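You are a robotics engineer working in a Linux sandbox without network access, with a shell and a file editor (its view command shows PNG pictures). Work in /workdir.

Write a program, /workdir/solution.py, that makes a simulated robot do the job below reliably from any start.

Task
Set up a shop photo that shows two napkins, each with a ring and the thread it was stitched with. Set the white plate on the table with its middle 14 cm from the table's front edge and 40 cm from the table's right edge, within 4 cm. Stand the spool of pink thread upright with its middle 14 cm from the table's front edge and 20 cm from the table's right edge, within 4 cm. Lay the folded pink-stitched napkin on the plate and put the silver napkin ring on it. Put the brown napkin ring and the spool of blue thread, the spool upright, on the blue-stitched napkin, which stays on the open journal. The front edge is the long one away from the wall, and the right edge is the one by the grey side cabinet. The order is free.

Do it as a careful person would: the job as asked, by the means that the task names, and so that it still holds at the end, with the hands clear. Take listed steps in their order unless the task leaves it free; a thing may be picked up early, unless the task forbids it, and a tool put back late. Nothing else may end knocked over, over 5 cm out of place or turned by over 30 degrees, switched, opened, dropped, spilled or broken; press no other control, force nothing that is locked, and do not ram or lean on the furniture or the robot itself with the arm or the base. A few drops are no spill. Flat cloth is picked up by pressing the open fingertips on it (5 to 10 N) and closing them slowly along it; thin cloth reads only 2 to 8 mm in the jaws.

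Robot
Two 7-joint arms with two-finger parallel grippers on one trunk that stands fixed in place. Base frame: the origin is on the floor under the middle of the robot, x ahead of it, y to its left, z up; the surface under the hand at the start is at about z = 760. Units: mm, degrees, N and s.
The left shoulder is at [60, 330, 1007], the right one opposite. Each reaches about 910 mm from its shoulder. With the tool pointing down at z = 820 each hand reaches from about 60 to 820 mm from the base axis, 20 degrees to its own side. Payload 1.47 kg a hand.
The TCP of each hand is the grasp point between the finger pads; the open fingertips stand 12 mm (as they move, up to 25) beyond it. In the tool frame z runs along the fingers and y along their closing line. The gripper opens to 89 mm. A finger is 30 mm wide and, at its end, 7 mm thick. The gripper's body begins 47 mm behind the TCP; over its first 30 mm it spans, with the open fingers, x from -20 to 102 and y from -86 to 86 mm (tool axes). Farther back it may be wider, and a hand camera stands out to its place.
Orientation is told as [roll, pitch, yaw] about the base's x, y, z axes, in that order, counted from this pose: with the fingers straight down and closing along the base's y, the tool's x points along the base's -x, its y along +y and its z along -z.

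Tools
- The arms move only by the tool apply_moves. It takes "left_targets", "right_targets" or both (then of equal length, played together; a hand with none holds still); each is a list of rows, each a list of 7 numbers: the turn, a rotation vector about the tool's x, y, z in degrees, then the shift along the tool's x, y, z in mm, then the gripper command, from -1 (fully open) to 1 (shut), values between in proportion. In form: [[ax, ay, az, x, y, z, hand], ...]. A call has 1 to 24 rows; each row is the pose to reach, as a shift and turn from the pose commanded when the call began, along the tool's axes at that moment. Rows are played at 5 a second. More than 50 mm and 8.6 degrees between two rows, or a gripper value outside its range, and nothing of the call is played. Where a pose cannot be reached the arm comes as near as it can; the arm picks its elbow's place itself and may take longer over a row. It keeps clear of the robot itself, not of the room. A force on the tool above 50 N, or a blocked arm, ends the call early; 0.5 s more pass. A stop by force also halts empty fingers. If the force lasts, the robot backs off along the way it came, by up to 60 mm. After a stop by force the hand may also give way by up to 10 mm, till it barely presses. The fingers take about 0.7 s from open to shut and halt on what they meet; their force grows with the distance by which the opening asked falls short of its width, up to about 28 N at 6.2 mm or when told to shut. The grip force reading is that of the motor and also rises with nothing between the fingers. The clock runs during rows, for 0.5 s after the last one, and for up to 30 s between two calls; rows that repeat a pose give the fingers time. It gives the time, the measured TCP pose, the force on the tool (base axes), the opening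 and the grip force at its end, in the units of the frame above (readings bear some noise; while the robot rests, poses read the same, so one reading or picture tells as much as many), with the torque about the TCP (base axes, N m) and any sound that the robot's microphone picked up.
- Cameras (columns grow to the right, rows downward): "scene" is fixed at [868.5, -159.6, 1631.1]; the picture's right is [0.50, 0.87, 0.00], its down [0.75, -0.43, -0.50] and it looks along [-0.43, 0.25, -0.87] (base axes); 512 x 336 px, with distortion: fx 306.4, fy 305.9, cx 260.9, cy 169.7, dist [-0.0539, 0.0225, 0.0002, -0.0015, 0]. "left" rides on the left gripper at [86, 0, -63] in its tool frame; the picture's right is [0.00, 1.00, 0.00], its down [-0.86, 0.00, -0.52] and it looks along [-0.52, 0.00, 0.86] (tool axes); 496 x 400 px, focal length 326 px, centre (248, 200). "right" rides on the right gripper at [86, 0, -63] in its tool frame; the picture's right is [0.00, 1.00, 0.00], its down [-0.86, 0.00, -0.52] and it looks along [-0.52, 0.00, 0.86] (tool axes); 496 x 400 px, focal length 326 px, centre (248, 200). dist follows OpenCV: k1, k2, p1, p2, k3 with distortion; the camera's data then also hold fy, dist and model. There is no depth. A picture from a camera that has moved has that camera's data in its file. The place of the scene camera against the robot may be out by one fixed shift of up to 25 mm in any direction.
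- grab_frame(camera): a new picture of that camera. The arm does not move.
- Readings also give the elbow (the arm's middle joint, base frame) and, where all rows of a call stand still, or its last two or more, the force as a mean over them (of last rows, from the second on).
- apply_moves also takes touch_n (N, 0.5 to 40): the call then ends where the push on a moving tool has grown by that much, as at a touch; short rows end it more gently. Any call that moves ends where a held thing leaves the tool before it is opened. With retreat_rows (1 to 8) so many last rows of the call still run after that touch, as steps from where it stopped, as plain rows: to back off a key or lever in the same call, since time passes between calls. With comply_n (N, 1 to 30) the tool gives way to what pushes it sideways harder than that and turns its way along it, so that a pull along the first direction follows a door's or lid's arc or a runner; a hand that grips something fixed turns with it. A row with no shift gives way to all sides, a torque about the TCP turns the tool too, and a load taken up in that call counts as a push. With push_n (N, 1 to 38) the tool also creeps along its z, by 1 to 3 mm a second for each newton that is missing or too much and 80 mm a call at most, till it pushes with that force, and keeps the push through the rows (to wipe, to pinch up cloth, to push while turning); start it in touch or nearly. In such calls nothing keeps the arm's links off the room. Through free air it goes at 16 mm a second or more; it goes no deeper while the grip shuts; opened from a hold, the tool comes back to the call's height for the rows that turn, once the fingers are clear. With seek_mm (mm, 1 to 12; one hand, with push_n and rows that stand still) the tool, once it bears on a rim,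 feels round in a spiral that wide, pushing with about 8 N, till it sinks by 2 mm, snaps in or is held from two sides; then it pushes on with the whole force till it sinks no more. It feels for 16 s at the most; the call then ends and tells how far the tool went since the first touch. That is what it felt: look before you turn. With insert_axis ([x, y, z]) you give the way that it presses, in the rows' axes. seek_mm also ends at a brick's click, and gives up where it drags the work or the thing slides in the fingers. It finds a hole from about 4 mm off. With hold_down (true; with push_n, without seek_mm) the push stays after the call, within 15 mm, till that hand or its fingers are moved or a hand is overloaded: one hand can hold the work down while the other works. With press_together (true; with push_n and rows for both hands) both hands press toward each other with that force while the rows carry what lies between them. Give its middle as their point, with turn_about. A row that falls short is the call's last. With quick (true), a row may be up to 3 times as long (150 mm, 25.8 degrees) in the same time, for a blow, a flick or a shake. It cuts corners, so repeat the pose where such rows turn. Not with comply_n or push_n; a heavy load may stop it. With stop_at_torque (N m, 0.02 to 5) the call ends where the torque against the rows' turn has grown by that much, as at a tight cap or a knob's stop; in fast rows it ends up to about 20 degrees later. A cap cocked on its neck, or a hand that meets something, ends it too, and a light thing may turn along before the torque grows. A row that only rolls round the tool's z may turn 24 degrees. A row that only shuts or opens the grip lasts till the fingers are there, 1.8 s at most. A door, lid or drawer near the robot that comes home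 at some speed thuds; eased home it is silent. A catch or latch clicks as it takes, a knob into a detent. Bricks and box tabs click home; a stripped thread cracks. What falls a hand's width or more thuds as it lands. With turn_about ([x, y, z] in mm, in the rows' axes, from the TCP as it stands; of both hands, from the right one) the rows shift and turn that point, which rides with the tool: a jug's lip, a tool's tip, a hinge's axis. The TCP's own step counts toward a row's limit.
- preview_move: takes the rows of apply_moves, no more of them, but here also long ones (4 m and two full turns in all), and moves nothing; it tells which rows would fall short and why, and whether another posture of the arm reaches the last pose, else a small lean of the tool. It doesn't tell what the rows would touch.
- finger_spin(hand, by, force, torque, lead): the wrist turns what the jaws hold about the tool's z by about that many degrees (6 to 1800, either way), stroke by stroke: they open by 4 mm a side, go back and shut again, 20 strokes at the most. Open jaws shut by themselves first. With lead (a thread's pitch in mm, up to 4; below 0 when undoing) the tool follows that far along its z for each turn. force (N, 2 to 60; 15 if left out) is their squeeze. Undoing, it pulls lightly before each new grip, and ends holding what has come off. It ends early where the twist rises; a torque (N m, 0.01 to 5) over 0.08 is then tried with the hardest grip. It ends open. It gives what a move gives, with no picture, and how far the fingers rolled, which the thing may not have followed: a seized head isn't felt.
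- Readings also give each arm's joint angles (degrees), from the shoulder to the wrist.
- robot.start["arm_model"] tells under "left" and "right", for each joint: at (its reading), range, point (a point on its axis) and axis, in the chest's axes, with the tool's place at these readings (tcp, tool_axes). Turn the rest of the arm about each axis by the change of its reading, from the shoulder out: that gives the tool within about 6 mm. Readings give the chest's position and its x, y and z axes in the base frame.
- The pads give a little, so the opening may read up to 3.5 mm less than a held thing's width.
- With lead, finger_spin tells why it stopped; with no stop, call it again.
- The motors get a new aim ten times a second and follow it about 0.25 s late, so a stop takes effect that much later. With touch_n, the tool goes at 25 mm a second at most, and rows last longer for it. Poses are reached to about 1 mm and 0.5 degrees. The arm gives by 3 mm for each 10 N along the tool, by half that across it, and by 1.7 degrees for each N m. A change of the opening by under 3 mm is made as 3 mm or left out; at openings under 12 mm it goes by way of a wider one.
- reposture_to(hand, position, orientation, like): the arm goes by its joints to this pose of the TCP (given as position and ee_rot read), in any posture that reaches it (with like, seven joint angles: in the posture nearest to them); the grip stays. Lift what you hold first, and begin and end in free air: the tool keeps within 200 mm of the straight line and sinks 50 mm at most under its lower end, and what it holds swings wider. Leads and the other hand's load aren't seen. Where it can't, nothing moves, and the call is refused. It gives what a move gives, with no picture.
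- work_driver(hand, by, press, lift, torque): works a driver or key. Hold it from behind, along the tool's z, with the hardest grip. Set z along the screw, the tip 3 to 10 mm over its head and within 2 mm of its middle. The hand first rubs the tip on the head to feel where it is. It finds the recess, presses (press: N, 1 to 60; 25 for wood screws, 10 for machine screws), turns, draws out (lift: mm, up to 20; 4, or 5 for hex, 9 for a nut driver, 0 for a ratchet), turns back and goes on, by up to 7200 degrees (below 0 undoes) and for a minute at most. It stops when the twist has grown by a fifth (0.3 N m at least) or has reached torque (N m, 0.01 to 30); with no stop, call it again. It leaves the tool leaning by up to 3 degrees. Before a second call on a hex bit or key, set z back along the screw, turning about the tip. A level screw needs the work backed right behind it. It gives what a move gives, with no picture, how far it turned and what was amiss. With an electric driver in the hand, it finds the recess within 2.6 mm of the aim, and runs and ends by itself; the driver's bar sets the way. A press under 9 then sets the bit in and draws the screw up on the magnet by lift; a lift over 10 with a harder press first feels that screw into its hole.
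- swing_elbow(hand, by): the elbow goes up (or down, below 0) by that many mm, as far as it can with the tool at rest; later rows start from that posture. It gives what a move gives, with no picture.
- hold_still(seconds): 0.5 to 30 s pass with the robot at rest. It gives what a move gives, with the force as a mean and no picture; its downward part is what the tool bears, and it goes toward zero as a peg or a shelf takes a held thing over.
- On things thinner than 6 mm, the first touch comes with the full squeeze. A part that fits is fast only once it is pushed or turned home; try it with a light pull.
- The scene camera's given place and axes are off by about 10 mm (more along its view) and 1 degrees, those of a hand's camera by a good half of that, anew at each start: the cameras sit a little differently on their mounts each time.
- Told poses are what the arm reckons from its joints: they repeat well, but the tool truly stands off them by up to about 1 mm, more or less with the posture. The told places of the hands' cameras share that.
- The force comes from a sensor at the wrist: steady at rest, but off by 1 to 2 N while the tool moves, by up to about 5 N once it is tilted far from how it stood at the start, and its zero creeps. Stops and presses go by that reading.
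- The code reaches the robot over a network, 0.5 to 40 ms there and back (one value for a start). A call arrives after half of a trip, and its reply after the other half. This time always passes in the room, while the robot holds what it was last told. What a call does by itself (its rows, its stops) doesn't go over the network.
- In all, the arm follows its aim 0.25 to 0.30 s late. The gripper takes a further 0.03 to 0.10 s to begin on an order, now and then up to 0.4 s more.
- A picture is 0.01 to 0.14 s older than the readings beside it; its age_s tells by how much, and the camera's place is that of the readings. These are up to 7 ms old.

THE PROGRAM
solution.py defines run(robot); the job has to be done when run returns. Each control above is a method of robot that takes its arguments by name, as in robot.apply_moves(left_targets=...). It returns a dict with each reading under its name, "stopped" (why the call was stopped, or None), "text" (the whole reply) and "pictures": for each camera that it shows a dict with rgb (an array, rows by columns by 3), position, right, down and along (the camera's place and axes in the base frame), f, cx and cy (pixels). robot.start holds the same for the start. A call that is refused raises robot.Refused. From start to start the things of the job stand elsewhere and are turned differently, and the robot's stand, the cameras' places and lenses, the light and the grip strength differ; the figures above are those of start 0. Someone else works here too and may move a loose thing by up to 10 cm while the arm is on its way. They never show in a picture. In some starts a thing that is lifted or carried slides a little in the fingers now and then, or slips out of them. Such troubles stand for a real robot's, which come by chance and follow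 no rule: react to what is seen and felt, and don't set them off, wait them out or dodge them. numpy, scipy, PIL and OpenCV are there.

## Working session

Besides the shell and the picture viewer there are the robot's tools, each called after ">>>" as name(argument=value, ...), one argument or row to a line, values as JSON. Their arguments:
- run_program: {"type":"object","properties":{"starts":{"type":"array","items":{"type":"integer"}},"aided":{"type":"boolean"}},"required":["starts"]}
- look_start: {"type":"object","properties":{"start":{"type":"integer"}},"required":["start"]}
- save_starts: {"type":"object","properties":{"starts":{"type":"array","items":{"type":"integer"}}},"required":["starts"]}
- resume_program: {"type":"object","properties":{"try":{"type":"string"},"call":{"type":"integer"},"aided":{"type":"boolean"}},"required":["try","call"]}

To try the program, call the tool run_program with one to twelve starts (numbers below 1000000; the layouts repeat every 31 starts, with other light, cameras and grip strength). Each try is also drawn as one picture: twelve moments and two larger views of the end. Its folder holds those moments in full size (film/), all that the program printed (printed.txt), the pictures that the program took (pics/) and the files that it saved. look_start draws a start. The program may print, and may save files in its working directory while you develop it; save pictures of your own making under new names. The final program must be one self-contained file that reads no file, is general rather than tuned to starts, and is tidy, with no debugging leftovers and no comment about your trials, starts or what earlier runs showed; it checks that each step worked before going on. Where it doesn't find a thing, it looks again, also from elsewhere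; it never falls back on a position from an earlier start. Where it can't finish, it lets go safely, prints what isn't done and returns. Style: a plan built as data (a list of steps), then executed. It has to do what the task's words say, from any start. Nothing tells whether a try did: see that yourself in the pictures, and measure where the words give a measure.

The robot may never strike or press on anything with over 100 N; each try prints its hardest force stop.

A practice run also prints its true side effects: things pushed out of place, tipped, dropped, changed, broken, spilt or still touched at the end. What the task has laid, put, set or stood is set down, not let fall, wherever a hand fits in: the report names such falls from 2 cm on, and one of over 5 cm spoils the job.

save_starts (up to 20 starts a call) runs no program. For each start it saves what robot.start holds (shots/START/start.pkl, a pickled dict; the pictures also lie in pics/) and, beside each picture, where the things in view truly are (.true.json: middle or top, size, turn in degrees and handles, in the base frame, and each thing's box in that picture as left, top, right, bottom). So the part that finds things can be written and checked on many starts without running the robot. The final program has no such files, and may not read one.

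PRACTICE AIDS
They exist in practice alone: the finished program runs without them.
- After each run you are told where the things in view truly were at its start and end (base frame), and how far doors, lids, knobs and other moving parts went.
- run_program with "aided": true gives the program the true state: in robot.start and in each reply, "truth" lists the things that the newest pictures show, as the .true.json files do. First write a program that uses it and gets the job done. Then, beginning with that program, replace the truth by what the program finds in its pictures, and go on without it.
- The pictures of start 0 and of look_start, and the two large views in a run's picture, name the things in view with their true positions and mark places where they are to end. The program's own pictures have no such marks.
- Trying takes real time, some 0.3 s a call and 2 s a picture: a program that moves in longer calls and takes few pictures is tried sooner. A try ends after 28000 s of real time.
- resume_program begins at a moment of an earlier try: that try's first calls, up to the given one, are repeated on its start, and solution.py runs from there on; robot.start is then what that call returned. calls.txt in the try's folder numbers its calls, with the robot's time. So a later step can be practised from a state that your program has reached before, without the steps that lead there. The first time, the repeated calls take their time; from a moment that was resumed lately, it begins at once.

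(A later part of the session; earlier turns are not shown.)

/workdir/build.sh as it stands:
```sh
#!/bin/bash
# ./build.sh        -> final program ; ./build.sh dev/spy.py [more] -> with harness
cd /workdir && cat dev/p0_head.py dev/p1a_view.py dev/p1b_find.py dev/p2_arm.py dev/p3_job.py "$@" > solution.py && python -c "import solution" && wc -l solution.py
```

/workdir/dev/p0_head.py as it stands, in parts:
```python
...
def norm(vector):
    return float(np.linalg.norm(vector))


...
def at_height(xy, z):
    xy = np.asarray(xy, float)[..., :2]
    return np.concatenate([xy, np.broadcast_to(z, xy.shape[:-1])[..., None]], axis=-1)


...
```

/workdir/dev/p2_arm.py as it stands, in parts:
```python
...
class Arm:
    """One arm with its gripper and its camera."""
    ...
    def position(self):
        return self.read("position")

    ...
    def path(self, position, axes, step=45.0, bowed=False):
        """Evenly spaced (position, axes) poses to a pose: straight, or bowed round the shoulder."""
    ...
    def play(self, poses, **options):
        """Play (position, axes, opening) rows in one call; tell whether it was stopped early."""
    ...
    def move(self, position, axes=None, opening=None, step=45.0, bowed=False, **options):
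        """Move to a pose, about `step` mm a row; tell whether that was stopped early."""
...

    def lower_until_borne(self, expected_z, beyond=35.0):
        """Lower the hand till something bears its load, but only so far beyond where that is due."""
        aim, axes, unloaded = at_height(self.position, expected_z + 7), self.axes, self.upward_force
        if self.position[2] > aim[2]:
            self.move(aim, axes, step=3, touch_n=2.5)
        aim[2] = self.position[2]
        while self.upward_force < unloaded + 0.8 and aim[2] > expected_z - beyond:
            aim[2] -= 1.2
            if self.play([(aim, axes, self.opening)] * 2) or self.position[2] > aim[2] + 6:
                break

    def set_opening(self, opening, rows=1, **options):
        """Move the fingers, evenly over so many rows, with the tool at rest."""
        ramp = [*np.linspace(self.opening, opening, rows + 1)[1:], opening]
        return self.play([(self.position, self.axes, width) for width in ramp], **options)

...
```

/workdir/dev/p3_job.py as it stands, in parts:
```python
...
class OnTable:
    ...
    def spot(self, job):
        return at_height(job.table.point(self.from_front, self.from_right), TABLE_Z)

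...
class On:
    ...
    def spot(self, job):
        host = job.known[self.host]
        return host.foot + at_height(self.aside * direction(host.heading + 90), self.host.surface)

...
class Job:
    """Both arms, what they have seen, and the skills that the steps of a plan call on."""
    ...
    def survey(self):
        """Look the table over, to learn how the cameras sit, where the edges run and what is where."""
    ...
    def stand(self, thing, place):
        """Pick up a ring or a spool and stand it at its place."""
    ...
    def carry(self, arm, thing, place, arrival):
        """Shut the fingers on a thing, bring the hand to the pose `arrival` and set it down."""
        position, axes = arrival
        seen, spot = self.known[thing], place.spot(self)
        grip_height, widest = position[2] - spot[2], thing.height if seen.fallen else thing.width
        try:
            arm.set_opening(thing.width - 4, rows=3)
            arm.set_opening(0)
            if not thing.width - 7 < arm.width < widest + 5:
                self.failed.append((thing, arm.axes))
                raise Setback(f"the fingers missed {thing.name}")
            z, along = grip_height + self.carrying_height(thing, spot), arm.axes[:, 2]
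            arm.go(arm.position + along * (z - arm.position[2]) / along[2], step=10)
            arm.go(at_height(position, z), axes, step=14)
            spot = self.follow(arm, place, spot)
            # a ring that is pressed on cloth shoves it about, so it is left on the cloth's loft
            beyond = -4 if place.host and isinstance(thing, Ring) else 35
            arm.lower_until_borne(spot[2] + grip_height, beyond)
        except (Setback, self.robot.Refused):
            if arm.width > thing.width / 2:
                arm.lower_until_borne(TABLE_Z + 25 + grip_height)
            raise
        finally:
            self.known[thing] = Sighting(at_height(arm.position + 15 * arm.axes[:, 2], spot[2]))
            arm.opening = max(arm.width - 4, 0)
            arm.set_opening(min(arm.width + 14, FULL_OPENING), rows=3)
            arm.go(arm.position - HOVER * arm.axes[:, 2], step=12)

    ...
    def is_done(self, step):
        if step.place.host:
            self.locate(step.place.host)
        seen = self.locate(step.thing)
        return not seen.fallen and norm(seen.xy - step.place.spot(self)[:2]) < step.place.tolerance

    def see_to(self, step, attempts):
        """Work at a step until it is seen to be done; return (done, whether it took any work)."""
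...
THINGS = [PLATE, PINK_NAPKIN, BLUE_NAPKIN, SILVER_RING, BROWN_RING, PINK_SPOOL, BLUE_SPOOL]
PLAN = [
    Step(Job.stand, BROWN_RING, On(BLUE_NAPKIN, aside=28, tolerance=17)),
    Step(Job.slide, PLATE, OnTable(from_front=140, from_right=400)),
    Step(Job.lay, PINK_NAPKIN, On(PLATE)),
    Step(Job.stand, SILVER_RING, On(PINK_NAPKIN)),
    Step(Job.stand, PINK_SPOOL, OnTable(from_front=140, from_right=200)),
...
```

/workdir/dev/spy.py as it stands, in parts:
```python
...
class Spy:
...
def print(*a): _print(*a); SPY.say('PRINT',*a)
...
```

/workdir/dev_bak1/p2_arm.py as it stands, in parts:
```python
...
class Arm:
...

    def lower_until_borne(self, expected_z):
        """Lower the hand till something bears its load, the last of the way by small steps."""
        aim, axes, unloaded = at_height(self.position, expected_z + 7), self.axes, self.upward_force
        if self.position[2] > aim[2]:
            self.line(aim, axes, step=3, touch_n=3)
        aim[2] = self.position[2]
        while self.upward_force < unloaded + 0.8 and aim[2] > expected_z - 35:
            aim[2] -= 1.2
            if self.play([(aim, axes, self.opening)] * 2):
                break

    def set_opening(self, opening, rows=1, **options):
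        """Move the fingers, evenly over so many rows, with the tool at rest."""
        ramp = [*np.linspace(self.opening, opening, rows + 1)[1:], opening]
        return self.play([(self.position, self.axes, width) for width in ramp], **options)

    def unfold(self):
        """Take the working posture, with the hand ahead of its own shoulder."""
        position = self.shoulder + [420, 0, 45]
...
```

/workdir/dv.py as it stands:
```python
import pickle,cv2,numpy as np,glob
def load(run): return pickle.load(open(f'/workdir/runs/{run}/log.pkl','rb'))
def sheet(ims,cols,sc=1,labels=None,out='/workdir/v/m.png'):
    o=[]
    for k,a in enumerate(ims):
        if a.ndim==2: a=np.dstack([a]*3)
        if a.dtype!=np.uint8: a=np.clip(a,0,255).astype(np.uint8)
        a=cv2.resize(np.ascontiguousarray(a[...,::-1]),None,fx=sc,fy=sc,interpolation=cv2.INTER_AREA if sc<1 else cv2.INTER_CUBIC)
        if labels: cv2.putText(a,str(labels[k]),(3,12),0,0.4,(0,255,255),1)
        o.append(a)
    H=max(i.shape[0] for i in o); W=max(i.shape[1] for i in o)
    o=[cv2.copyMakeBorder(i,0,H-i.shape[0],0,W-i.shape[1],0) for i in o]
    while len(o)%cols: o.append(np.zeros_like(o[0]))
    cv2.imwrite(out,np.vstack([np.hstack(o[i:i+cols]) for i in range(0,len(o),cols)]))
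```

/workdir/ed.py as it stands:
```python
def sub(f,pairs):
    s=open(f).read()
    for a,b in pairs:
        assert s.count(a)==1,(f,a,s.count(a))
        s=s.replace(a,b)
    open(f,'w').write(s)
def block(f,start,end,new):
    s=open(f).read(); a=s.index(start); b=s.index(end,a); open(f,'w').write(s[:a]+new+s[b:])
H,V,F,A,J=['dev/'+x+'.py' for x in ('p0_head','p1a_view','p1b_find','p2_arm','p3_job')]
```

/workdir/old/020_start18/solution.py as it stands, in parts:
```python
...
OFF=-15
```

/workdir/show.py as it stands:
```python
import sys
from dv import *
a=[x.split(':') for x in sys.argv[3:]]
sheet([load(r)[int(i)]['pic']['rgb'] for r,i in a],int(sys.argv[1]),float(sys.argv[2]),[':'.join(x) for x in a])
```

>>> run_program(
  starts=[111,112,113,114,115,116,117,119,120,122],
  aided=true,
)

```text
start 111: the program ran to its end; ended at 407 s after 275 calls; force stops 0; side effects: none; picture: runs/037_start111/film.png
truly, at the start (base frame, mm): white plate middle [445.0, 118.0, 768.0], turned -90.0 degrees; table front strip top [445.0, 580.0, 760.0], turned -90.0 degrees; thread spool middle [664.0, -157.0, 783.0], turned -5.0 degrees; thread spool middle [872.0, -169.0, 783.0], turned -136.0 degrees; blue stitched napkin middle [866.0, 93.0, 785.0], its own corners [[950.0, 68.0, 783.0], [948.0, 74.0, 785.0], [944.0, 71.0, 786.0], [945.0, 69.0, 786.0]], 27% lying open; napkin ring middle [533.0, -62.0, 774.0], turned -102.0 degrees; pink stitched napkin middle [445.0, 460.0, 762.0], its own corners [[358.0, 460.0, 761.0], [361.0, 455.0, 762.0], [363.0, 458.0, 763.0], [362.0, 461.0, 763.0]], 27% lying open; napkin ring middle [415.0, -130.0, 774.0], turned 112.0 degrees; right clip lever middle [664.0, 20.0, 788.0], turned to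 -1.3 degrees (shut -29.0, open 20.0); binder clip middle [652.0, 11.0, 780.0], turned -52.0 degrees; left clip lever middle [662.0, 398.0, 788.0], turned to -1.4 degrees (shut -29.0, open 20.0); binder clip middle [649.0, 406.0, 780.0], turned -123.0 degrees
truly, at the end (base frame, mm): white plate middle [454.0, 203.0, 768.0], turned -90.0 degrees; table front strip top [445.0, 580.0, 760.0], turned -90.0 degrees; thread spool middle [453.0, 3.0, 781.0], turned 19.0 degrees; thread spool middle [855.0, 56.0, 807.0], turned -123.0 degrees; blue stitched napkin middle [866.0, 93.0, 785.0], its own corners [[950.0, 68.0, 783.0], [948.0, 74.0, 785.0], [944.0, 71.0, 786.0], [945.0, 69.0, 786.0]], 27% lying open; napkin ring middle [868.0, 122.0, 799.0], turned -35.0 degrees; pink stitched napkin middle [443.0, 184.0, 769.0], its own corners [[362.0, 184.0, 779.0], [363.0, 179.0, 779.0], [365.0, 184.0, 779.0], [364.0, 186.0, 782.0]], 26% lying open; napkin ring middle [449.0, 201.0, 782.0], turned 146.0 degrees
truly, parts that move: right clip lever turns from -29 (shut) to 20 (open) degrees: -1.3 at the start, -1.3 to -1.3 on the way, -1.3 at the end; left clip lever turns from -29 (shut) to 20 (open) degrees: -1.4 at the start, -1.4 to -1.4 on the way, -1.4 at the end; napkin box lid turns from 0 (shut) to 150 (open) degrees: -0 at the start, -0 to -0 on the way, -0 at the end; journal cover turns from 180 (shut) to 0 (open) degrees: -0 at the start, -0 to -0 on the way, -0 at the end; basket handle turns from 0 (shut) to 180 (open) degrees: -0 at the start, -0 to -0 on the way, -0 at the end
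Setback with the brown ring: the brown ring is not seen where it was
Everything is in its place.
clock 407.4 pics 62

start 112: the program ran to its end; ended at 437 s after 316 calls; force stops 0; side effects: none; picture: runs/037_start112/film.png
truly, at the start (base frame, mm): white plate middle [338.0, 107.0, 768.0], turned 19.0 degrees; table front strip top [345.0, 580.0, 760.0], turned -90.0 degrees; thread spool middle [553.0, -175.0, 783.0], turned -79.0 degrees; thread spool middle [621.0, -149.0, 783.0], turned 85.0 degrees; blue stitched napkin middle [766.0, 94.0, 785.0], its own corners [[850.0, 69.0, 783.0], [848.0, 74.0, 785.0], [844.0, 72.0, 786.0], [845.0, 69.0, 786.0]], 27% lying open; napkin ring middle [462.0, -106.0, 774.0], turned -3.0 degrees; pink stitched napkin middle [344.0, 460.0, 762.0], its own corners [[257.0, 460.0, 761.0], [260.0, 455.0, 762.0], [263.0, 458.0, 763.0], [262.0, 461.0, 763.0]], 27% lying open; napkin ring middle [336.0, -76.0, 774.0], turned 75.0 degrees; right clip lever middle [564.0, 20.0, 788.0], turned to -1.3 degrees (shut -29.0, open 20.0); left clip lever middle [562.0, 398.0, 788.0], turned to -1.4 degrees (shut -29.0, open 20.0); binder clip middle [552.0, 11.0, 780.0], turned -52.0 degrees; binder clip middle [549.0, 406.0, 780.0], turned -123.0 degrees; napkin box lid middle [700.0, 344.0, 808.0], turned to -0.0 degrees (shut 0.0, open 150.0); clear napkin box middle [704.0, 345.0, 795.0], turned -76.0 degrees; red stitched napkin middle [704.0, 345.0, 786.0], its own corners [[630.0, 390.0, 786.0], [629.0, 386.0, 786.0], [634.0, 387.0, 788.0], [634.0, 390.0, 788.0]], 27% lying open; art journal middle [719.0, 116.0, 775.0], turned -90.0 degrees
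truly, at the end (base frame, mm): white plate middle [356.0, 203.0, 768.0], turned 19.0 degrees; table front strip top [345.0, 580.0, 760.0], turned -90.0 degrees; thread spool middle [355.0, 4.0, 781.0], turned -49.0 degrees; thread spool middle [754.0, 60.0, 807.0], turned 104.0 degrees; blue stitched napkin middle [766.0, 94.0, 785.0], its own corners [[850.0, 69.0, 783.0], [848.0, 74.0, 785.0], [844.0, 72.0, 786.0], [845.0, 69.0, 786.0]], 27% lying open; napkin ring middle [769.0, 121.0, 799.0], turned 28.0 degrees; pink stitched napkin middle [352.0, 204.0, 768.0], its own corners [[270.0, 201.0, 775.0], [273.0, 197.0, 775.0], [275.0, 202.0, 775.0], [272.0, 203.0, 777.0]], 26% lying open; napkin ring middle [354.0, 202.0, 782.0], turned 107.0 degrees; left clip lever middle [562.0, 398.0, 788.0], turned to -1.4 degrees (shut -29.0, open 20.0); binder clip middle [549.0, 406.0, 780.0], turned -123.0 degrees
truly, parts that move: right clip lever turns from -29 (shut) to 20 (open) degrees: -1.3 at the start, -1.3 to -1.3 on the way, -1.3 at the end; left clip lever turns from -29 (shut) to 20 (open) degrees: -1.4 at the start, -1.4 to -1.4 on the way, -1.4 at the end; napkin box lid turns from 0 (shut) to 150 (open) degrees: -0 at the start, -0 to -0 on the way, -0 at the end; journal cover turns from 180 (shut) to 0 (open) degrees: -0 at the start, -0 to -0 on the way, -0 at the end; basket handle turns from 0 (shut) to 180 (open) degrees: -0 at the start, -0 to -0 on the way, -0 at the end
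Setback with the silver ring: the left hand was stopped in row 7 (left hand): the held thing left the tool
Everything is in its place.
clock 436.8 pics 68

start 113: the program ran to its end; ended at 422 s after 294 calls; force stops 0; side effects: none; picture: runs/037_start113/film.png
truly, at the start (base frame, mm): white plate middle [355.0, 66.0, 768.0], turned 81.0 degrees; table front strip top [345.0, 580.0, 760.0], turned -90.0 degrees; thread spool middle [591.0, -142.0, 783.0], turned -128.0 degrees; thread spool middle [664.0, -145.0, 783.0], turned -158.0 degrees; blue stitched napkin middle [766.0, 93.0, 785.0], its own corners [[850.0, 68.0, 783.0], [848.0, 74.0, 785.0], [844.0, 71.0, 786.0], [845.0, 69.0, 786.0]], 27% lying open; napkin ring middle [449.0, -83.0, 774.0], turned 88.0 degrees; pink stitched napkin middle [345.0, 460.0, 762.0], its own corners [[258.0, 460.0, 761.0], [261.0, 455.0, 762.0], [263.0, 458.0, 763.0], [262.0, 461.0, 763.0]], 27% lying open; napkin ring middle [375.0, -92.0, 774.0], turned 167.0 degrees; left clip lever middle [562.0, 398.0, 788.0], turned to -1.4 degrees (shut -29.0, open 20.0); right clip lever middle [564.0, 20.0, 788.0], turned to -1.3 degrees (shut -29.0, open 20.0); binder clip middle [552.0, 11.0, 780.0], turned -52.0 degrees; binder clip middle [549.0, 406.0, 780.0], turned -123.0 degrees; napkin box lid middle [700.0, 343.0, 808.0], turned to -0.0 degrees (shut 0.0, open 150.0); clear napkin box middle [704.0, 344.0, 795.0], turned -76.0 degrees; red stitched napkin middle [704.0, 345.0, 786.0], its own corners [[630.0, 389.0, 786.0], [630.0, 386.0, 786.0], [634.0, 387.0, 788.0], [634.0, 390.0, 788.0]], 27% lying open; art journal middle [719.0, 116.0, 775.0], turned -90.0 degrees
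truly, at the end (base frame, mm): white plate middle [353.0, 202.0, 768.0], turned 81.0 degrees; table front strip top [345.0, 580.0, 760.0], turned -90.0 degrees; thread spool middle [353.0, 3.0, 781.0], turned -99.0 degrees; thread spool middle [757.0, 61.0, 807.0], turned -141.0 degrees; blue stitched napkin middle [766.0, 93.0, 785.0], its own corners [[850.0, 68.0, 783.0], [848.0, 74.0, 785.0], [844.0, 71.0, 786.0], [845.0, 69.0, 786.0]], 27% lying open; napkin ring middle [771.0, 123.0, 799.0], turned 97.0 degrees; pink stitched napkin middle [352.0, 202.0, 768.0], its own corners [[271.0, 200.0, 774.0], [273.0, 196.0, 774.0], [275.0, 200.0, 774.0], [272.0, 201.0, 776.0]], 26% lying open; napkin ring middle [351.0, 202.0, 782.0], turned -169.0 degrees; left clip lever middle [562.0, 398.0, 788.0], turned to -1.4 degrees (shut -29.0, open 20.0); binder clip middle [549.0, 406.0, 780.0], turned -123.0 degrees
truly, parts that move: left clip lever turns from -29 (shut) to 20 (open) degrees: -1.4 at the start, -1.4 to -1.4 on the way, -1.4 at the end; right clip lever turns from -29 (shut) to 20 (open) degrees: -1.3 at the start, -1.3 to -1.3 on the way, -1.3 at the end; napkin box lid turns from 0 (shut) to 150 (open) degrees: -0 at the start, -0 to -0 on the way, -0 at the end; journal cover turns from 180 (shut) to 0 (open) degrees: -0 at the start, -0 to -0 on the way, -0 at the end; basket handle turns from 0 (shut) to 180 (open) degrees: -0 at the start, -0 to -0 on the way, -0 at the end
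Everything is in its place.
clock 422.1 pics 63

start 114: the program ran to its end; ended at 378 s after 264 calls; force stops 0; side effects: none; picture: runs/037_start114/film.png
truly, at the start (base frame, mm): white plate middle [356.0, 74.0, 768.0], turned -93.0 degrees; table front strip top [395.0, 580.0, 760.0], turned -90.0 degrees; thread spool middle [568.0, -173.0, 783.0], turned 92.0 degrees; thread spool middle [789.0, -147.0, 783.0], turned 131.0 degrees; blue stitched napkin middle [816.0, 93.0, 785.0], its own corners [[900.0, 68.0, 783.0], [898.0, 74.0, 785.0], [894.0, 71.0, 786.0], [895.0, 69.0, 786.0]], 27% lying open; napkin ring middle [523.0, -104.0, 775.0], turned -1.0 degrees; pink stitched napkin middle [395.0, 460.0, 762.0], its own corners [[308.0, 460.0, 761.0], [311.0, 455.0, 762.0], [313.0, 458.0, 763.0], [312.0, 461.0, 763.0]], 27% lying open; napkin ring middle [306.0, -131.0, 774.0], turned 53.0 degrees; left clip lever middle [612.0, 398.0, 788.0], turned to -1.4 degrees (shut -29.0, open 20.0); right clip lever middle [614.0, 20.0, 788.0], turned to -1.3 degrees (shut -29.0, open 20.0); binder clip middle [599.0, 406.0, 780.0], turned -123.0 degrees; binder clip middle [602.0, 11.0, 780.0], turned -52.0 degrees
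truly, at the end (base frame, mm): white plate middle [401.0, 203.0, 768.0], turned -94.0 degrees; table front strip top [395.0, 580.0, 760.0], turned -90.0 degrees; thread spool middle [399.0, 3.0, 781.0], turned 119.0 degrees; thread spool middle [806.0, 58.0, 807.0], turned 159.0 degrees; blue stitched napkin middle [816.0, 93.0, 785.0], its own corners [[900.0, 68.0, 783.0], [898.0, 74.0, 785.0], [894.0, 71.0, 786.0], [895.0, 69.0, 786.0]], 27% lying open; napkin ring middle [820.0, 119.0, 799.0], turned 28.0 degrees; pink stitched napkin middle [398.0, 204.0, 768.0], its own corners [[317.0, 204.0, 774.0], [319.0, 199.0, 775.0], [321.0, 204.0, 775.0], [317.0, 206.0, 777.0]], 26% lying open; napkin ring middle [398.0, 204.0, 782.0], turned 94.0 degrees
truly, parts that move: left clip lever turns from -29 (shut) to 20 (open) degrees: -1.4 at the start, -1.4 to -1.4 on the way, -1.4 at the end; right clip lever turns from -29 (shut) to 20 (open) degrees: -1.3 at the start, -1.3 to -1.3 on the way, -1.3 at the end; napkin box lid turns from 0 (shut) to 150 (open) degrees: -0 at the start, -0 to -0 on the way, -0 at the end; journal cover turns from 180 (shut) to 0 (open) degrees: -0 at the start, -0 to -0 on the way, -0 at the end; basket handle turns from 0 (shut) to 180 (open) degrees: -0 at the start, -0 to -0 on the way, -0 at the end
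Everything is in its place.
clock 378.4 pics 59

start 115: the program ran to its end; ended at 376 s after 264 calls; force stops 0; side effects: none; picture: runs/037_start115/film.png
truly, at the start (base frame, mm): white plate middle [483.0, 62.0, 768.0], turned -171.0 degrees; table front strip top [445.0, 580.0, 760.0], turned -90.0 degrees; thread spool middle [626.0, -137.0, 783.0], turned 23.0 degrees; thread spool middle [718.0, -143.0, 783.0], turned 91.0 degrees; blue stitched napkin middle [866.0, 93.0, 785.0], its own corners [[950.0, 68.0, 783.0], [948.0, 74.0, 785.0], [944.0, 71.0, 786.0], [945.0, 69.0, 786.0]], 27% lying open; napkin ring middle [535.0, -132.0, 774.0], turned -97.0 degrees; pink stitched napkin middle [445.0, 460.0, 762.0], its own corners [[358.0, 460.0, 761.0], [361.0, 455.0, 762.0], [363.0, 458.0, 763.0], [362.0, 461.0, 763.0]], 27% lying open; napkin ring middle [349.0, -146.0, 774.0], turned -137.0 degrees; left clip lever middle [662.0, 398.0, 788.0], turned to -1.4 degrees (shut -29.0, open 20.0); binder clip middle [649.0, 406.0, 780.0], turned -123.0 degrees; right clip lever middle [664.0, 20.0, 788.0], turned to -1.3 degrees (shut -29.0, open 20.0); binder clip middle [652.0, 11.0, 780.0], turned -52.0 degrees
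truly, at the end (base frame, mm): white plate middle [451.0, 202.0, 768.0], turned -169.0 degrees; table front strip top [445.0, 580.0, 760.0], turned -90.0 degrees; thread spool middle [454.0, 3.0, 781.0], turned 45.0 degrees; thread spool middle [854.0, 60.0, 807.0], turned 108.0 degrees; blue stitched napkin middle [866.0, 93.0, 785.0], its own corners [[950.0, 68.0, 783.0], [948.0, 74.0, 785.0], [944.0, 71.0, 786.0], [945.0, 69.0, 786.0]], 27% lying open; napkin ring middle [870.0, 121.0, 799.0], turned -63.0 degrees; pink stitched napkin middle [449.0, 203.0, 768.0], its own corners [[367.0, 202.0, 774.0], [369.0, 197.0, 775.0], [371.0, 203.0, 775.0], [367.0, 204.0, 777.0]], 26% lying open; napkin ring middle [449.0, 204.0, 782.0], turned -94.0 degrees
truly, parts that move: left clip lever turns from -29 (shut) to 20 (open) degrees: -1.4 at the start, -1.4 to -1.4 on the way, -1.4 at the end; right clip lever turns from -29 (shut) to 20 (open) degrees: -1.3 at the start, -1.3 to -1.3 on the way, -1.3 at the end; napkin box lid turns from 0 (shut) to 150 (open) degrees: -0 at the start, -0 to -0 on the way, -0 at the end; journal cover turns from 180 (shut) to 0 (open) degrees: -0 at the start, -0 to -0 on the way, -0 at the end; basket handle turns from 0 (shut) to 180 (open) degrees: -0 at the start, -0 to -0 on the way, -0 at the end
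Everything is in its place.
clock 375.9 pics 59

start 116: the program ran to its end; ended at 380 s after 259 calls; force stops 0; side effects: none; picture: runs/037_start116/film.png
truly, at the start (base frame, mm): white plate middle [300.0, 109.0, 768.0], turned 11.0 degrees; table front strip top [345.0, 580.0, 760.0], turned -90.0 degrees; thread spool middle [553.0, -168.0, 783.0], turned -18.0 degrees; thread spool middle [769.0, -166.0, 783.0], turned -53.0 degrees; blue stitched napkin middle [766.0, 93.0, 785.0], its own corners [[850.0, 68.0, 783.0], [848.0, 74.0, 785.0], [844.0, 71.0, 786.0], [845.0, 69.0, 786.0]], 27% lying open; napkin ring middle [312.0, -141.0, 774.0], turned -115.0 degrees; pink stitched napkin middle [345.0, 460.0, 762.0], its own corners [[258.0, 460.0, 761.0], [261.0, 455.0, 762.0], [263.0, 458.0, 763.0], [262.0, 461.0, 763.0]], 27% lying open; napkin ring middle [442.0, -52.0, 774.0], turned -20.0 degrees; right clip lever middle [564.0, 20.0, 788.0], turned to -1.3 degrees (shut -29.0, open 20.0); binder clip middle [552.0, 11.0, 780.0], turned -52.0 degrees; left clip lever middle [562.0, 398.0, 788.0], turned to -1.4 degrees (shut -29.0, open 20.0); binder clip middle [549.0, 406.0, 780.0], turned -123.0 degrees; art journal middle [719.0, 116.0, 775.0], turned -90.0 degrees; napkin box lid middle [700.0, 343.0, 808.0], turned to -0.0 degrees (shut 0.0, open 150.0); stained plastic board middle [727.0, 79.0, 767.0], turned -90.0 degrees; clear napkin box middle [704.0, 344.0, 795.0], turned -76.0 degrees
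truly, at the end (base frame, mm): white plate middle [353.0, 204.0, 768.0], turned 13.0 degrees; table front strip top [345.0, 580.0, 760.0], turned -90.0 degrees; thread spool middle [355.0, 3.0, 781.0], turned 12.0 degrees; thread spool middle [752.0, 59.0, 807.0], turned -35.0 degrees; blue stitched napkin middle [766.0, 93.0, 785.0], its own corners [[850.0, 68.0, 783.0], [848.0, 74.0, 785.0], [844.0, 71.0, 786.0], [845.0, 69.0, 786.0]], 27% lying open; napkin ring middle [770.0, 121.0, 799.0], turned -68.0 degrees; pink stitched napkin middle [348.0, 204.0, 768.0], its own corners [[268.0, 206.0, 775.0], [268.0, 201.0, 776.0], [270.0, 205.0, 776.0], [268.0, 207.0, 779.0]], 26% lying open; napkin ring middle [344.0, 205.0, 782.0], turned 1.0 degrees; left clip lever middle [562.0, 398.0, 788.0], turned to -1.4 degrees (shut -29.0, open 20.0); binder clip middle [549.0, 406.0, 780.0], turned -123.0 degrees
truly, parts that move: right clip lever turns from -29 (shut) to 20 (open) degrees: -1.3 at the start, -1.3 to -1.3 on the way, -1.3 at the end; left clip lever turns from -29 (shut) to 20 (open) degrees: -1.4 at the start, -1.4 to -1.4 on the way, -1.4 at the end; napkin box lid turns from 0 (shut) to 150 (open) degrees: -0 at the start, -0 to -0 on the way, -0 at the end; journal cover turns from 180 (shut) to 0 (open) degrees: -0 at the start, -0 to -0 on the way, -0 at the end; basket handle turns from 0 (shut) to 180 (open) degrees: -0 at the start, -0 to -0 on the way, -0 at the end
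Everything is in its place.
clock 379.5 pics 59

start 117: the program ran to its end; ended at 411 s after 278 calls; force stops 0; side effects: none; picture: runs/037_start117/film.png
truly, at the start (base frame, mm): white plate middle [294.0, 124.0, 768.0], turned -176.0 degrees; table front strip top [345.0, 580.0, 760.0], turned -90.0 degrees; thread spool middle [517.0, -128.0, 783.0], turned 50.0 degrees; thread spool middle [564.0, -137.0, 783.0], turned -5.0 degrees; blue stitched napkin middle [766.0, 93.0, 785.0], its own corners [[850.0, 68.0, 783.0], [848.0, 74.0, 785.0], [844.0, 71.0, 786.0], [845.0, 69.0, 786.0]], 27% lying open; napkin ring middle [248.0, -71.0, 774.0], turned 101.0 degrees; pink stitched napkin middle [345.0, 460.0, 762.0], its own corners [[258.0, 460.0, 761.0], [261.0, 455.0, 762.0], [263.0, 458.0, 763.0], [262.0, 461.0, 763.0]], 27% lying open; napkin ring middle [382.0, -62.0, 774.0], turned 113.0 degrees; left clip lever middle [562.0, 398.0, 788.0], turned to -1.4 degrees (shut -29.0, open 20.0); binder clip middle [549.0, 406.0, 780.0], turned -123.0 degrees; napkin box lid middle [700.0, 343.0, 808.0], turned to -0.0 degrees (shut 0.0, open 150.0); right clip lever middle [564.0, 20.0, 788.0], turned to -1.3 degrees (shut -29.0, open 20.0); clear napkin box middle [704.0, 344.0, 795.0], turned -76.0 degrees; red stitched napkin middle [704.0, 345.0, 786.0], its own corners [[630.0, 389.0, 786.0], [630.0, 386.0, 786.0], [634.0, 387.0, 788.0], [634.0, 390.0, 788.0]], 27% lying open; binder clip middle [552.0, 11.0, 780.0], turned -52.0 degrees; journal cover middle [720.0, 325.0, 776.0], turned to -0.0 degrees (shut 180.0, open 0.0)
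truly, at the end (base frame, mm): white plate middle [352.0, 203.0, 768.0], turned -177.0 degrees; table front strip top [345.0, 580.0, 760.0], turned -90.0 degrees; thread spool middle [354.0, 4.0, 781.0], turned 93.0 degrees; thread spool middle [753.0, 60.0, 807.0], turned 17.0 degrees; blue stitched napkin middle [766.0, 93.0, 785.0], its own corners [[850.0, 68.0, 783.0], [848.0, 74.0, 785.0], [844.0, 71.0, 786.0], [845.0, 69.0, 786.0]], 27% lying open; napkin ring middle [768.0, 122.0, 799.0], turned 149.0 degrees; pink stitched napkin middle [348.0, 203.0, 768.0], its own corners [[267.0, 204.0, 775.0], [269.0, 201.0, 775.0], [271.0, 204.0, 775.0], [266.0, 206.0, 777.0]], 26% lying open; napkin ring middle [348.0, 203.0, 782.0], turned 131.0 degrees; left clip lever middle [562.0, 398.0, 788.0], turned to -1.4 degrees (shut -29.0, open 20.0); binder clip middle [549.0, 406.0, 780.0], turned -123.0 degrees
truly, parts that move: left clip lever turns from -29 (shut) to 20 (open) degrees: -1.4 at the start, -1.4 to -1.4 on the way, -1.4 at the end; napkin box lid turns from 0 (shut) to 150 (open) degrees: -0 at the start, -0 to -0 on the way, -0 at the end; right clip lever turns from -29 (shut) to 20 (open) degrees: -1.3 at the start, -1.3 to -1.3 on the way, -1.3 at the end; journal cover turns from 180 (shut) to 0 (open) degrees: -0 at the start, -0 to -0 on the way, -0 at the end; basket handle turns from 0 (shut) to 180 (open) degrees: -0 at the start, -0 to -0 on the way, -0 at the end
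Setback with the silver ring: the silver ring is not seen where it was
Everything is in its place.
clock 410.6 pics 63

start 119: the program ran to its end; ended at 378 s after 254 calls; force stops 0; side effects: none; picture: runs/037_start119/film.png
truly, at the start (base frame, mm): white plate middle [467.0, 130.0, 768.0], turned -117.0 degrees; thread spool middle [609.0, -98.0, 783.0], turned 90.0 degrees; thread spool middle [685.0, -104.0, 783.0], turned 10.0 degrees; blue stitched napkin middle [866.0, 143.0, 785.0], its own corners [[950.0, 118.0, 783.0], [948.0, 124.0, 785.0], [944.0, 121.0, 786.0], [945.0, 119.0, 786.0]], 27% lying open; napkin ring middle [548.0, -86.0, 774.0], turned 35.0 degrees; pink stitched napkin middle [445.0, 510.0, 762.0], its own corners [[358.0, 510.0, 761.0], [361.0, 505.0, 762.0], [363.0, 508.0, 763.0], [362.0, 511.0, 763.0]], 27% lying open; napkin ring middle [439.0, -79.0, 774.0], turned 109.0 degrees; right clip lever middle [664.0, 70.0, 788.0], turned to -1.3 degrees (shut -29.0, open 20.0); binder clip middle [652.0, 61.0, 780.0], turned -52.0 degrees; left clip lever middle [662.0, 448.0, 788.0], turned to -1.4 degrees (shut -29.0, open 20.0); binder clip middle [649.0, 456.0, 780.0], turned -123.0 degrees; art journal middle [819.0, 166.0, 775.0], turned -90.0 degrees; stained plastic board middle [827.0, 129.0, 767.0], turned -90.0 degrees; napkin box lid middle [800.0, 393.0, 808.0], turned to -0.0 degrees (shut 0.0, open 150.0); red stitched napkin middle [804.0, 395.0, 786.0], its own corners [[730.0, 439.0, 786.0], [730.0, 436.0, 786.0], [734.0, 437.0, 788.0], [734.0, 440.0, 788.0]], 27% lying open; clear napkin box middle [804.0, 394.0, 795.0], turned -76.0 degrees
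truly, at the end (base frame, mm): white plate middle [453.0, 253.0, 768.0], turned -118.0 degrees; thread spool middle [454.0, 55.0, 781.0], turned 108.0 degrees; thread spool middle [854.0, 109.0, 807.0], turned 30.0 degrees; blue stitched napkin middle [866.0, 143.0, 785.0], its own corners [[950.0, 118.0, 783.0], [948.0, 124.0, 785.0], [944.0, 121.0, 786.0], [945.0, 119.0, 786.0]], 27% lying open; napkin ring middle [871.0, 169.0, 799.0], turned 64.0 degrees; pink stitched napkin middle [450.0, 250.0, 768.0], its own corners [[370.0, 249.0, 775.0], [371.0, 243.0, 776.0], [372.0, 248.0, 776.0], [370.0, 249.0, 778.0]], 26% lying open; napkin ring middle [448.0, 249.0, 782.0], turned 146.0 degrees
truly, parts that move: right clip lever turns from -29 (shut) to 20 (open) degrees: -1.3 at the start, -1.3 to -1.3 on the way, -1.3 at the end; left clip lever turns from -29 (shut) to 20 (open) degrees: -1.4 at the start, -1.4 to -1.4 on the way, -1.4 at the end; napkin box lid turns from 0 (shut) to 150 (open) degrees: -0 at the start, -0 to -0 on the way, -0 at the end; journal cover turns from 180 (shut) to 0 (open) degrees: -0 at the start, -0 to -0 on the way, -0 at the end; basket handle turns from 0 (shut) to 180 (open) degrees: -0 at the start, -0 to -0 on the way, -0 at the end
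Everything is in its place.
clock 377.9 pics 59

start 120: the program ran to its end; ended at 435 s after 304 calls; force stops 0; side effects: none; picture: runs/037_start120/film.png
truly, at the start (base frame, mm): white plate middle [365.0, 63.0, 768.0], turned -95.0 degrees; table front strip top [395.0, 580.0, 760.0], turned -90.0 degrees; thread spool middle [618.0, -125.0, 783.0], turned -123.0 degrees; thread spool middle [769.0, -141.0, 783.0], turned 174.0 degrees; blue stitched napkin middle [816.0, 93.0, 785.0], its own corners [[900.0, 68.0, 783.0], [898.0, 74.0, 785.0], [894.0, 71.0, 786.0], [895.0, 69.0, 786.0]], 27% lying open; napkin ring middle [498.0, -121.0, 774.0], turned -25.0 degrees; pink stitched napkin middle [395.0, 460.0, 762.0], its own corners [[308.0, 460.0, 761.0], [311.0, 455.0, 762.0], [313.0, 458.0, 763.0], [312.0, 461.0, 763.0]], 27% lying open; napkin ring middle [305.0, -126.0, 774.0], turned 15.0 degrees; left clip lever middle [612.0, 398.0, 788.0], turned to -1.4 degrees (shut -29.0, open 20.0); binder clip middle [599.0, 406.0, 780.0], turned -123.0 degrees; right clip lever middle [614.0, 20.0, 788.0], turned to -1.3 degrees (shut -29.0, open 20.0); binder clip middle [602.0, 11.0, 780.0], turned -52.0 degrees; napkin box lid middle [750.0, 343.0, 808.0], turned to -0.0 degrees (shut 0.0, open 150.0); red stitched napkin middle [754.0, 345.0, 786.0], its own corners [[680.0, 389.0, 786.0], [680.0, 386.0, 786.0], [684.0, 387.0, 788.0], [684.0, 390.0, 788.0]], 27% lying open; clear napkin box middle [754.0, 344.0, 795.0], turned -76.0 degrees; journal cover middle [770.0, 325.0, 776.0], turned to -0.0 degrees (shut 180.0, open 0.0)
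truly, at the end (base frame, mm): white plate middle [401.0, 202.0, 768.0], turned -95.0 degrees; table front strip top [395.0, 580.0, 760.0], turned -90.0 degrees; thread spool middle [403.0, 4.0, 781.0], turned -92.0 degrees; thread spool middle [805.0, 58.0, 807.0], turned -157.0 degrees; blue stitched napkin middle [816.0, 93.0, 785.0], its own corners [[900.0, 68.0, 783.0], [898.0, 74.0, 785.0], [894.0, 71.0, 786.0], [895.0, 69.0, 786.0]], 27% lying open; napkin ring middle [821.0, 123.0, 799.0], turned 1.0 degrees; pink stitched napkin middle [396.0, 203.0, 769.0], its own corners [[315.0, 199.0, 776.0], [316.0, 195.0, 776.0], [318.0, 200.0, 776.0], [315.0, 201.0, 778.0]], 26% lying open; napkin ring middle [396.0, 203.0, 782.0], turned 33.0 degrees
truly, parts that move: left clip lever turns from -29 (shut) to 20 (open) degrees: -1.4 at the start, -1.4 to -1.4 on the way, -1.4 at the end; right clip lever turns from -29 (shut) to 20 (open) degrees: -1.3 at the start, -1.3 to -1.3 on the way, -1.3 at the end; napkin box lid turns from 0 (shut) to 150 (open) degrees: -0 at the start, -0 to -0 on the way, -0 at the end; journal cover turns from 180 (shut) to 0 (open) degrees: -0 at the start, -0 to -0 on the way, -0 at the end; basket handle turns from 0 (shut) to 180 (open) degrees: -0 at the start, -0 to -0 on the way, -0 at the end
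Setback with the silver ring: the left hand was stopped in row 8 (left hand): the held thing left the tool
Setback with the blue spool: the blue spool is not seen where it was
Everything is in its place.
clock 434.7 pics 66

start 122: the program ran to its end; ended at 374 s after 260 calls; force stops 0; side effects: none; picture: runs/037_start122/film.png
truly, at the start (base frame, mm): white plate middle [378.0, 135.0, 768.0], turned 173.0 degrees; table front strip top [345.0, 630.0, 760.0], turned -90.0 degrees; thread spool middle [532.0, -115.0, 783.0], turned 133.0 degrees; thread spool middle [622.0, -111.0, 783.0], turned 144.0 degrees; blue stitched napkin middle [766.0, 143.0, 785.0], its own corners [[850.0, 118.0, 783.0], [848.0, 124.0, 785.0], [844.0, 121.0, 786.0], [845.0, 119.0, 786.0]], 27% lying open; napkin ring middle [454.0, -62.0, 774.0], turned 178.0 degrees; pink stitched napkin middle [345.0, 510.0, 762.0], its own corners [[258.0, 510.0, 761.0], [261.0, 505.0, 762.0], [263.0, 508.0, 763.0], [262.0, 511.0, 763.0]], 27% lying open; napkin ring middle [360.0, -62.0, 774.0], turned -6.0 degrees; right clip lever middle [564.0, 70.0, 788.0], turned to -1.3 degrees (shut -29.0, open 20.0); binder clip middle [552.0, 61.0, 780.0], turned -52.0 degrees; left clip lever middle [562.0, 448.0, 788.0], turned to -1.4 degrees (shut -29.0, open 20.0); binder clip middle [549.0, 456.0, 780.0], turned -123.0 degrees; napkin box lid middle [700.0, 393.0, 808.0], turned to -0.0 degrees (shut 0.0, open 150.0); art journal middle [719.0, 166.0, 775.0], turned -90.0 degrees; clear napkin box middle [704.0, 394.0, 795.0], turned -76.0 degrees; red stitched napkin middle [704.0, 395.0, 786.0], its own corners [[630.0, 439.0, 786.0], [630.0, 436.0, 786.0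], [634.0, 437.0, 788.0], [634.0, 440.0, 788.0]], 27% lying open
truly, at the end (base frame, mm): white plate middle [356.0, 252.0, 768.0], turned 171.0 degrees; table front strip top [345.0, 630.0, 760.0], turned -90.0 degrees; thread spool middle [355.0, 53.0, 781.0], turned 167.0 degrees; thread spool middle [756.0, 109.0, 807.0], turned 164.0 degrees; blue stitched napkin middle [766.0, 143.0, 785.0], its own corners [[850.0, 118.0, 783.0], [848.0, 124.0, 785.0], [844.0, 121.0, 786.0], [845.0, 119.0, 786.0]], 27% lying open; napkin ring middle [771.0, 171.0, 799.0], turned -149.0 degrees; pink stitched napkin middle [357.0, 254.0, 768.0], its own corners [[275.0, 255.0, 773.0], [277.0, 250.0, 773.0], [280.0, 255.0, 774.0], [276.0, 257.0, 775.0]], 26% lying open; napkin ring middle [356.0, 254.0, 782.0], turned 31.0 degrees; left clip lever middle [562.0, 448.0, 788.0], turned to -1.4 degrees (shut -29.0, open 20.0); binder clip middle [549.0, 456.0, 780.0], turned -123.0 degrees
truly, parts that move: right clip lever turns from -29 (shut) to 20 (open) degrees: -1.3 at the start, -1.3 to -1.3 on the way, -1.3 at the end; left clip lever turns from -29 (shut) to 20 (open) degrees: -1.4 at the start, -1.4 to -1.4 on the way, -1.4 at the end; napkin box lid turns from 0 (shut) to 150 (open) degrees: -0 at the start, -0 to -0 on the way, -0 at the end; journal cover turns from 180 (shut) to 0 (open) degrees: -0 at the start, -0 to -0 on the way, -0 at the end; basket handle turns from 0 (shut) to 180 (open) degrees: -0 at the start, -0 to -0 on the way, -0 at the end
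Everything is in its place.
clock 374.1 pics 59
```

```bash
cd /workdir; cp -r dev dev_bak3; grep -E "^[0-9.]+ stand:silver|TRUE (pnap|silver)" runs/037_start111/log.txt | cut -c1-130 | tail -14; for r in 112 120; do echo $r; grep -B2 -A9 "held thing left the tool; " runs/037_start$r/log.txt | grep -v "^pic\|locate" | cut -c1-130; grep "TRUE silver" runs/037_start$r/log.txt; done; python show.py 3 0.8 037_start111:58 037_start111:57 037_start120:62
```

```text
249.3 stand:silver left [415.2, -130.4, 845.0] F [0.1, -0.5, 0.0] w 65.5 0.1  
251.1 stand:silver left [414.8, -130.4, 843.9] F [-0.1, -0.2, -0.3] w 65.5 0.2  
254.1 stand:silver left [416.0, -131.4, 792.2] F [0.1, 0.0, 0.0] w 65.5 0.0  
256.1 stand:silver left [415.6, -131.6, 792.2] F [-0.1, 0.2, 0.4] w 44.5 7.1  
257.2 stand:silver left [415.5, -131.6, 792.3] F [-0.1, 0.0, 0.3] w 44.5 26.4  
258.8 stand:silver left [415.8, -131.2, 824.2] F [0.1, -0.3, -0.1] w 44.5 26.0  
264.1 stand:silver left [448.8, 187.3, 824.1] F [-0.1, -0.4, -0.4] w 44.5 26.8  
265.1 stand:silver left [449.6, 201.0, 823.9] F [0.0, 0.0, -0.6] w 44.5 26.5  
   TRUE silver [415.0, -130.0, 774.0] -> [448.0, 201.0, 796.0] 0 None None
267.2 stand:silver left [449.9, 200.9, 809.6] F [0.3, 0.4, 0.9] w 44.5 26.9 stopped in row 7 (left hand): the force on the tool ch
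269.0 stand:silver left [449.9, 201.0, 809.5] F [0.2, 0.1, -0.1] w 58.0 0.1  
270.7 stand:silver left [449.7, 201.5, 861.2] F [0.2, -0.1, 0.2] w 58.0 0.0  
   TRUE silver [448.0, 201.0, 796.0] -> [449.0, 201.0, 782.0] 0 None None
   TRUE pnap [449.0, 202.0, 769.0] -> [443.0, 184.0, 769.0] None 787.0 0.26
112
265.3 stand:silver left [333.0, -98.6, 792.8] F [-0.1, 0.3, 0.6] w 45.2 26.6  
266.9 stand:silver left [332.4, -98.3, 822.9] F [-0.2, 0.1, 0.1] w 45.2 26.7  
268.5 stand:silver left [338.7, -15.5, 823.1] F [-0.1, 0.2, 0.1] w 0.0 22.5 stopped in row 7 (left hand): the held thing left the 
270.1 stand:silver left [338.5, -15.6, 823.2] F [0.0, 0.2, 0.2] w 14.0 0.0  
271.8 stand:silver left [338.0, -14.3, 875.5] F [0.0, 0.1, 0.1] w 14.0 0.0  
PRINT Setback with the silver ring: the left hand was stopped in row 7 (left hand): the held thing left the tool
272.7 withdraw left [338.7, -14.9, 895.3] F [0.0, 0.1, 0.3] w 14.0 0.0  
reposture left
   TRUE silver [333.0, -97.0, 774.0] -> [348.0, -58.0, 774.0] 0 None None
   TRUE silver [336.0, -76.0, 774.0] -> [333.0, -97.0, 774.0] 0 None None
   TRUE silver [333.0, -97.0, 774.0] -> [348.0, -58.0, 774.0] 0 None None
   TRUE silver [348.0, -58.0, 774.0] -> [353.0, 202.0, 805.0] 1 None None
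   TRUE silver [353.0, 202.0, 805.0] -> [354.0, 202.0, 782.0] 0 None None
120
243.0 stand:silver left [305.3, -125.8, 792.5] F [-0.1, 0.5, -0.3] w 44.7 22.7  
244.6 stand:silver left [305.5, -126.1, 823.2] F [-0.2, 0.2, -0.3] w 44.7 22.1  
246.5 stand:silver left [332.6, -26.3, 823.1] F [0.0, 0.1, 0.3] w 0.0 3.5 stopped in row 8 (left hand): the held thing left the to
248.5 stand:silver left [332.3, -26.5, 823.4] F [0.2, 0.2, -0.4] w 14.0 0.1  
250.2 stand:silver left [332.5, -25.7, 875.3] F [-0.3, 0.6, -0.2] w 14.0 0.1  
PRINT Setback with the silver ring: the left hand was stopped in row 8 (left hand): the held thing left the tool
251.2 withdraw left [332.5, -25.7, 894.8] F [-0.3, 0.8, -0.4] w 14.0 0.0  
reposture left
   TRUE silver [305.0, -126.0, 774.0] -> [334.0, -59.0, 774.0] 0 None None
   saw pnap [396.  202.6 766. ] 185  err 0.4 
   TRUE silver [305.0, -126.0, 774.0] -> [334.0, -59.0, 774.0] 0 None None
   TRUE silver [334.0, -59.0, 774.0] -> [396.0, 203.0, 806.0] 0 None None
   TRUE silver [396.0, 203.0, 806.0] -> [396.0, 203.0, 782.0] 0 None None
```

View /workdir/v/m.png

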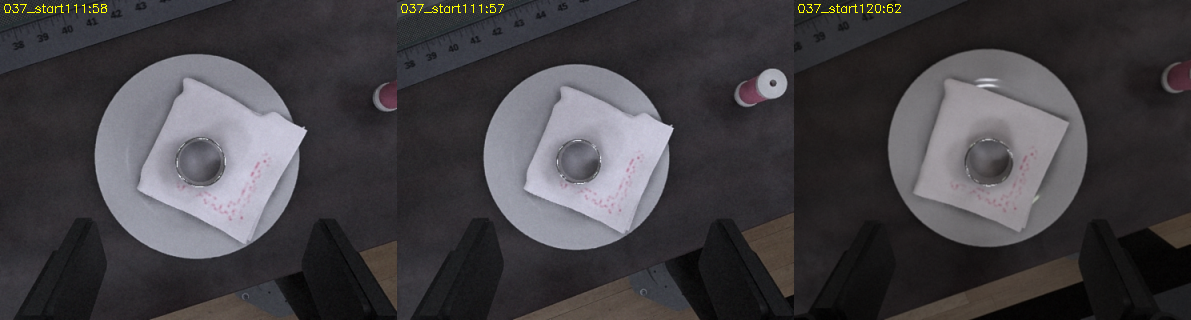

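```bash
cd /workdir && cat > /tmp/e.py <<'EOF'
import sys; sys.path.insert(0,'/workdir')
from ed import *
block(A,"    def lower_until_borne(","    def set_opening",'''    def lower_until_borne(self, expected_z):
        """Lower the hand till something bears its load, but not far beyond where that is due."""
        aim, axes, unloaded = at_height(self.position, expected_z + 7), self.axes, self.upward_force
        if self.position[2] > aim[2]:
            self.move(aim, axes, step=3, touch_n=2.5)
        aim[2] = self.position[2]
        while self.upward_force < unloaded + 0.8 and aim[2] > expected_z - 35:
            aim[2] -= 1.2
            if self.play([(aim, axes, self.opening)] * 2) or self.position[2] > aim[2] + 6:
                break

    def lower_onto_cloth(self, expected_z):
        """Lower the load into the cloth's loft and ease off at once, since pressed cloth creeps."""
        heights = [*np.linspace(self.position[2], expected_z + 2.5, 16), expected_z + 5]
        self.play([(at_height(self.position, z), self.axes, self.opening) for z in heights],
                  touch_n=2.5, retreat_rows=1)

''')
sub(J,[('''            # a ring that is pressed on cloth shoves it about, so it is left on the cloth's loft
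            beyond = -4 if place.host and isinstance(thing, Ring) else 35
            arm.lower_until_borne(spot[2] + grip_height, beyond)
''','''            if place.host and isinstance(thing, Ring):
                arm.lower_onto_cloth(spot[2] + grip_height)
            else:
                arm.lower_until_borne(spot[2] + grip_height)
''')])
EOF
python /tmp/e.py && cat > dev/x11.py <<'EOF'
# creep with a ring that sits lower than believed
_low=Arm.lower_onto_cloth; OFF=[0]
Arm.lower_onto_cloth=lambda s,z:_low(s,z-OFF[0])
def run(robot):
    global SPY
    S=SPY=Spy(robot)
    try:
        job=Job(S,THINGS); job.survey()
        for st in PLAN[:4]: job.see_to(st,3)
        for st,k,r in ((PLAN[3],'pnap','silver'),(PLAN[0],'bnap','brown')):
            out=[]
            for off in (0,3,5,7,12,12):
                OFF[0]=off; job.is_done(st); a=np.array(S.known[k]['centre']); job.stand(st.thing,st.place); job.is_done(st); out.append((off,round(norm(S.known[k]['centre']-a)),S.known[r]['centre'][2]))
            print(k,out,S.known[k]['centre'])
    except Exception: print('EXC',traceback.format_exc()[-600:])
    pickle.dump(S.log,open('log.pkl','wb'))
EOF
./build.sh dev/spy.py dev/x11.py
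```

```text
1318 solution.py
```

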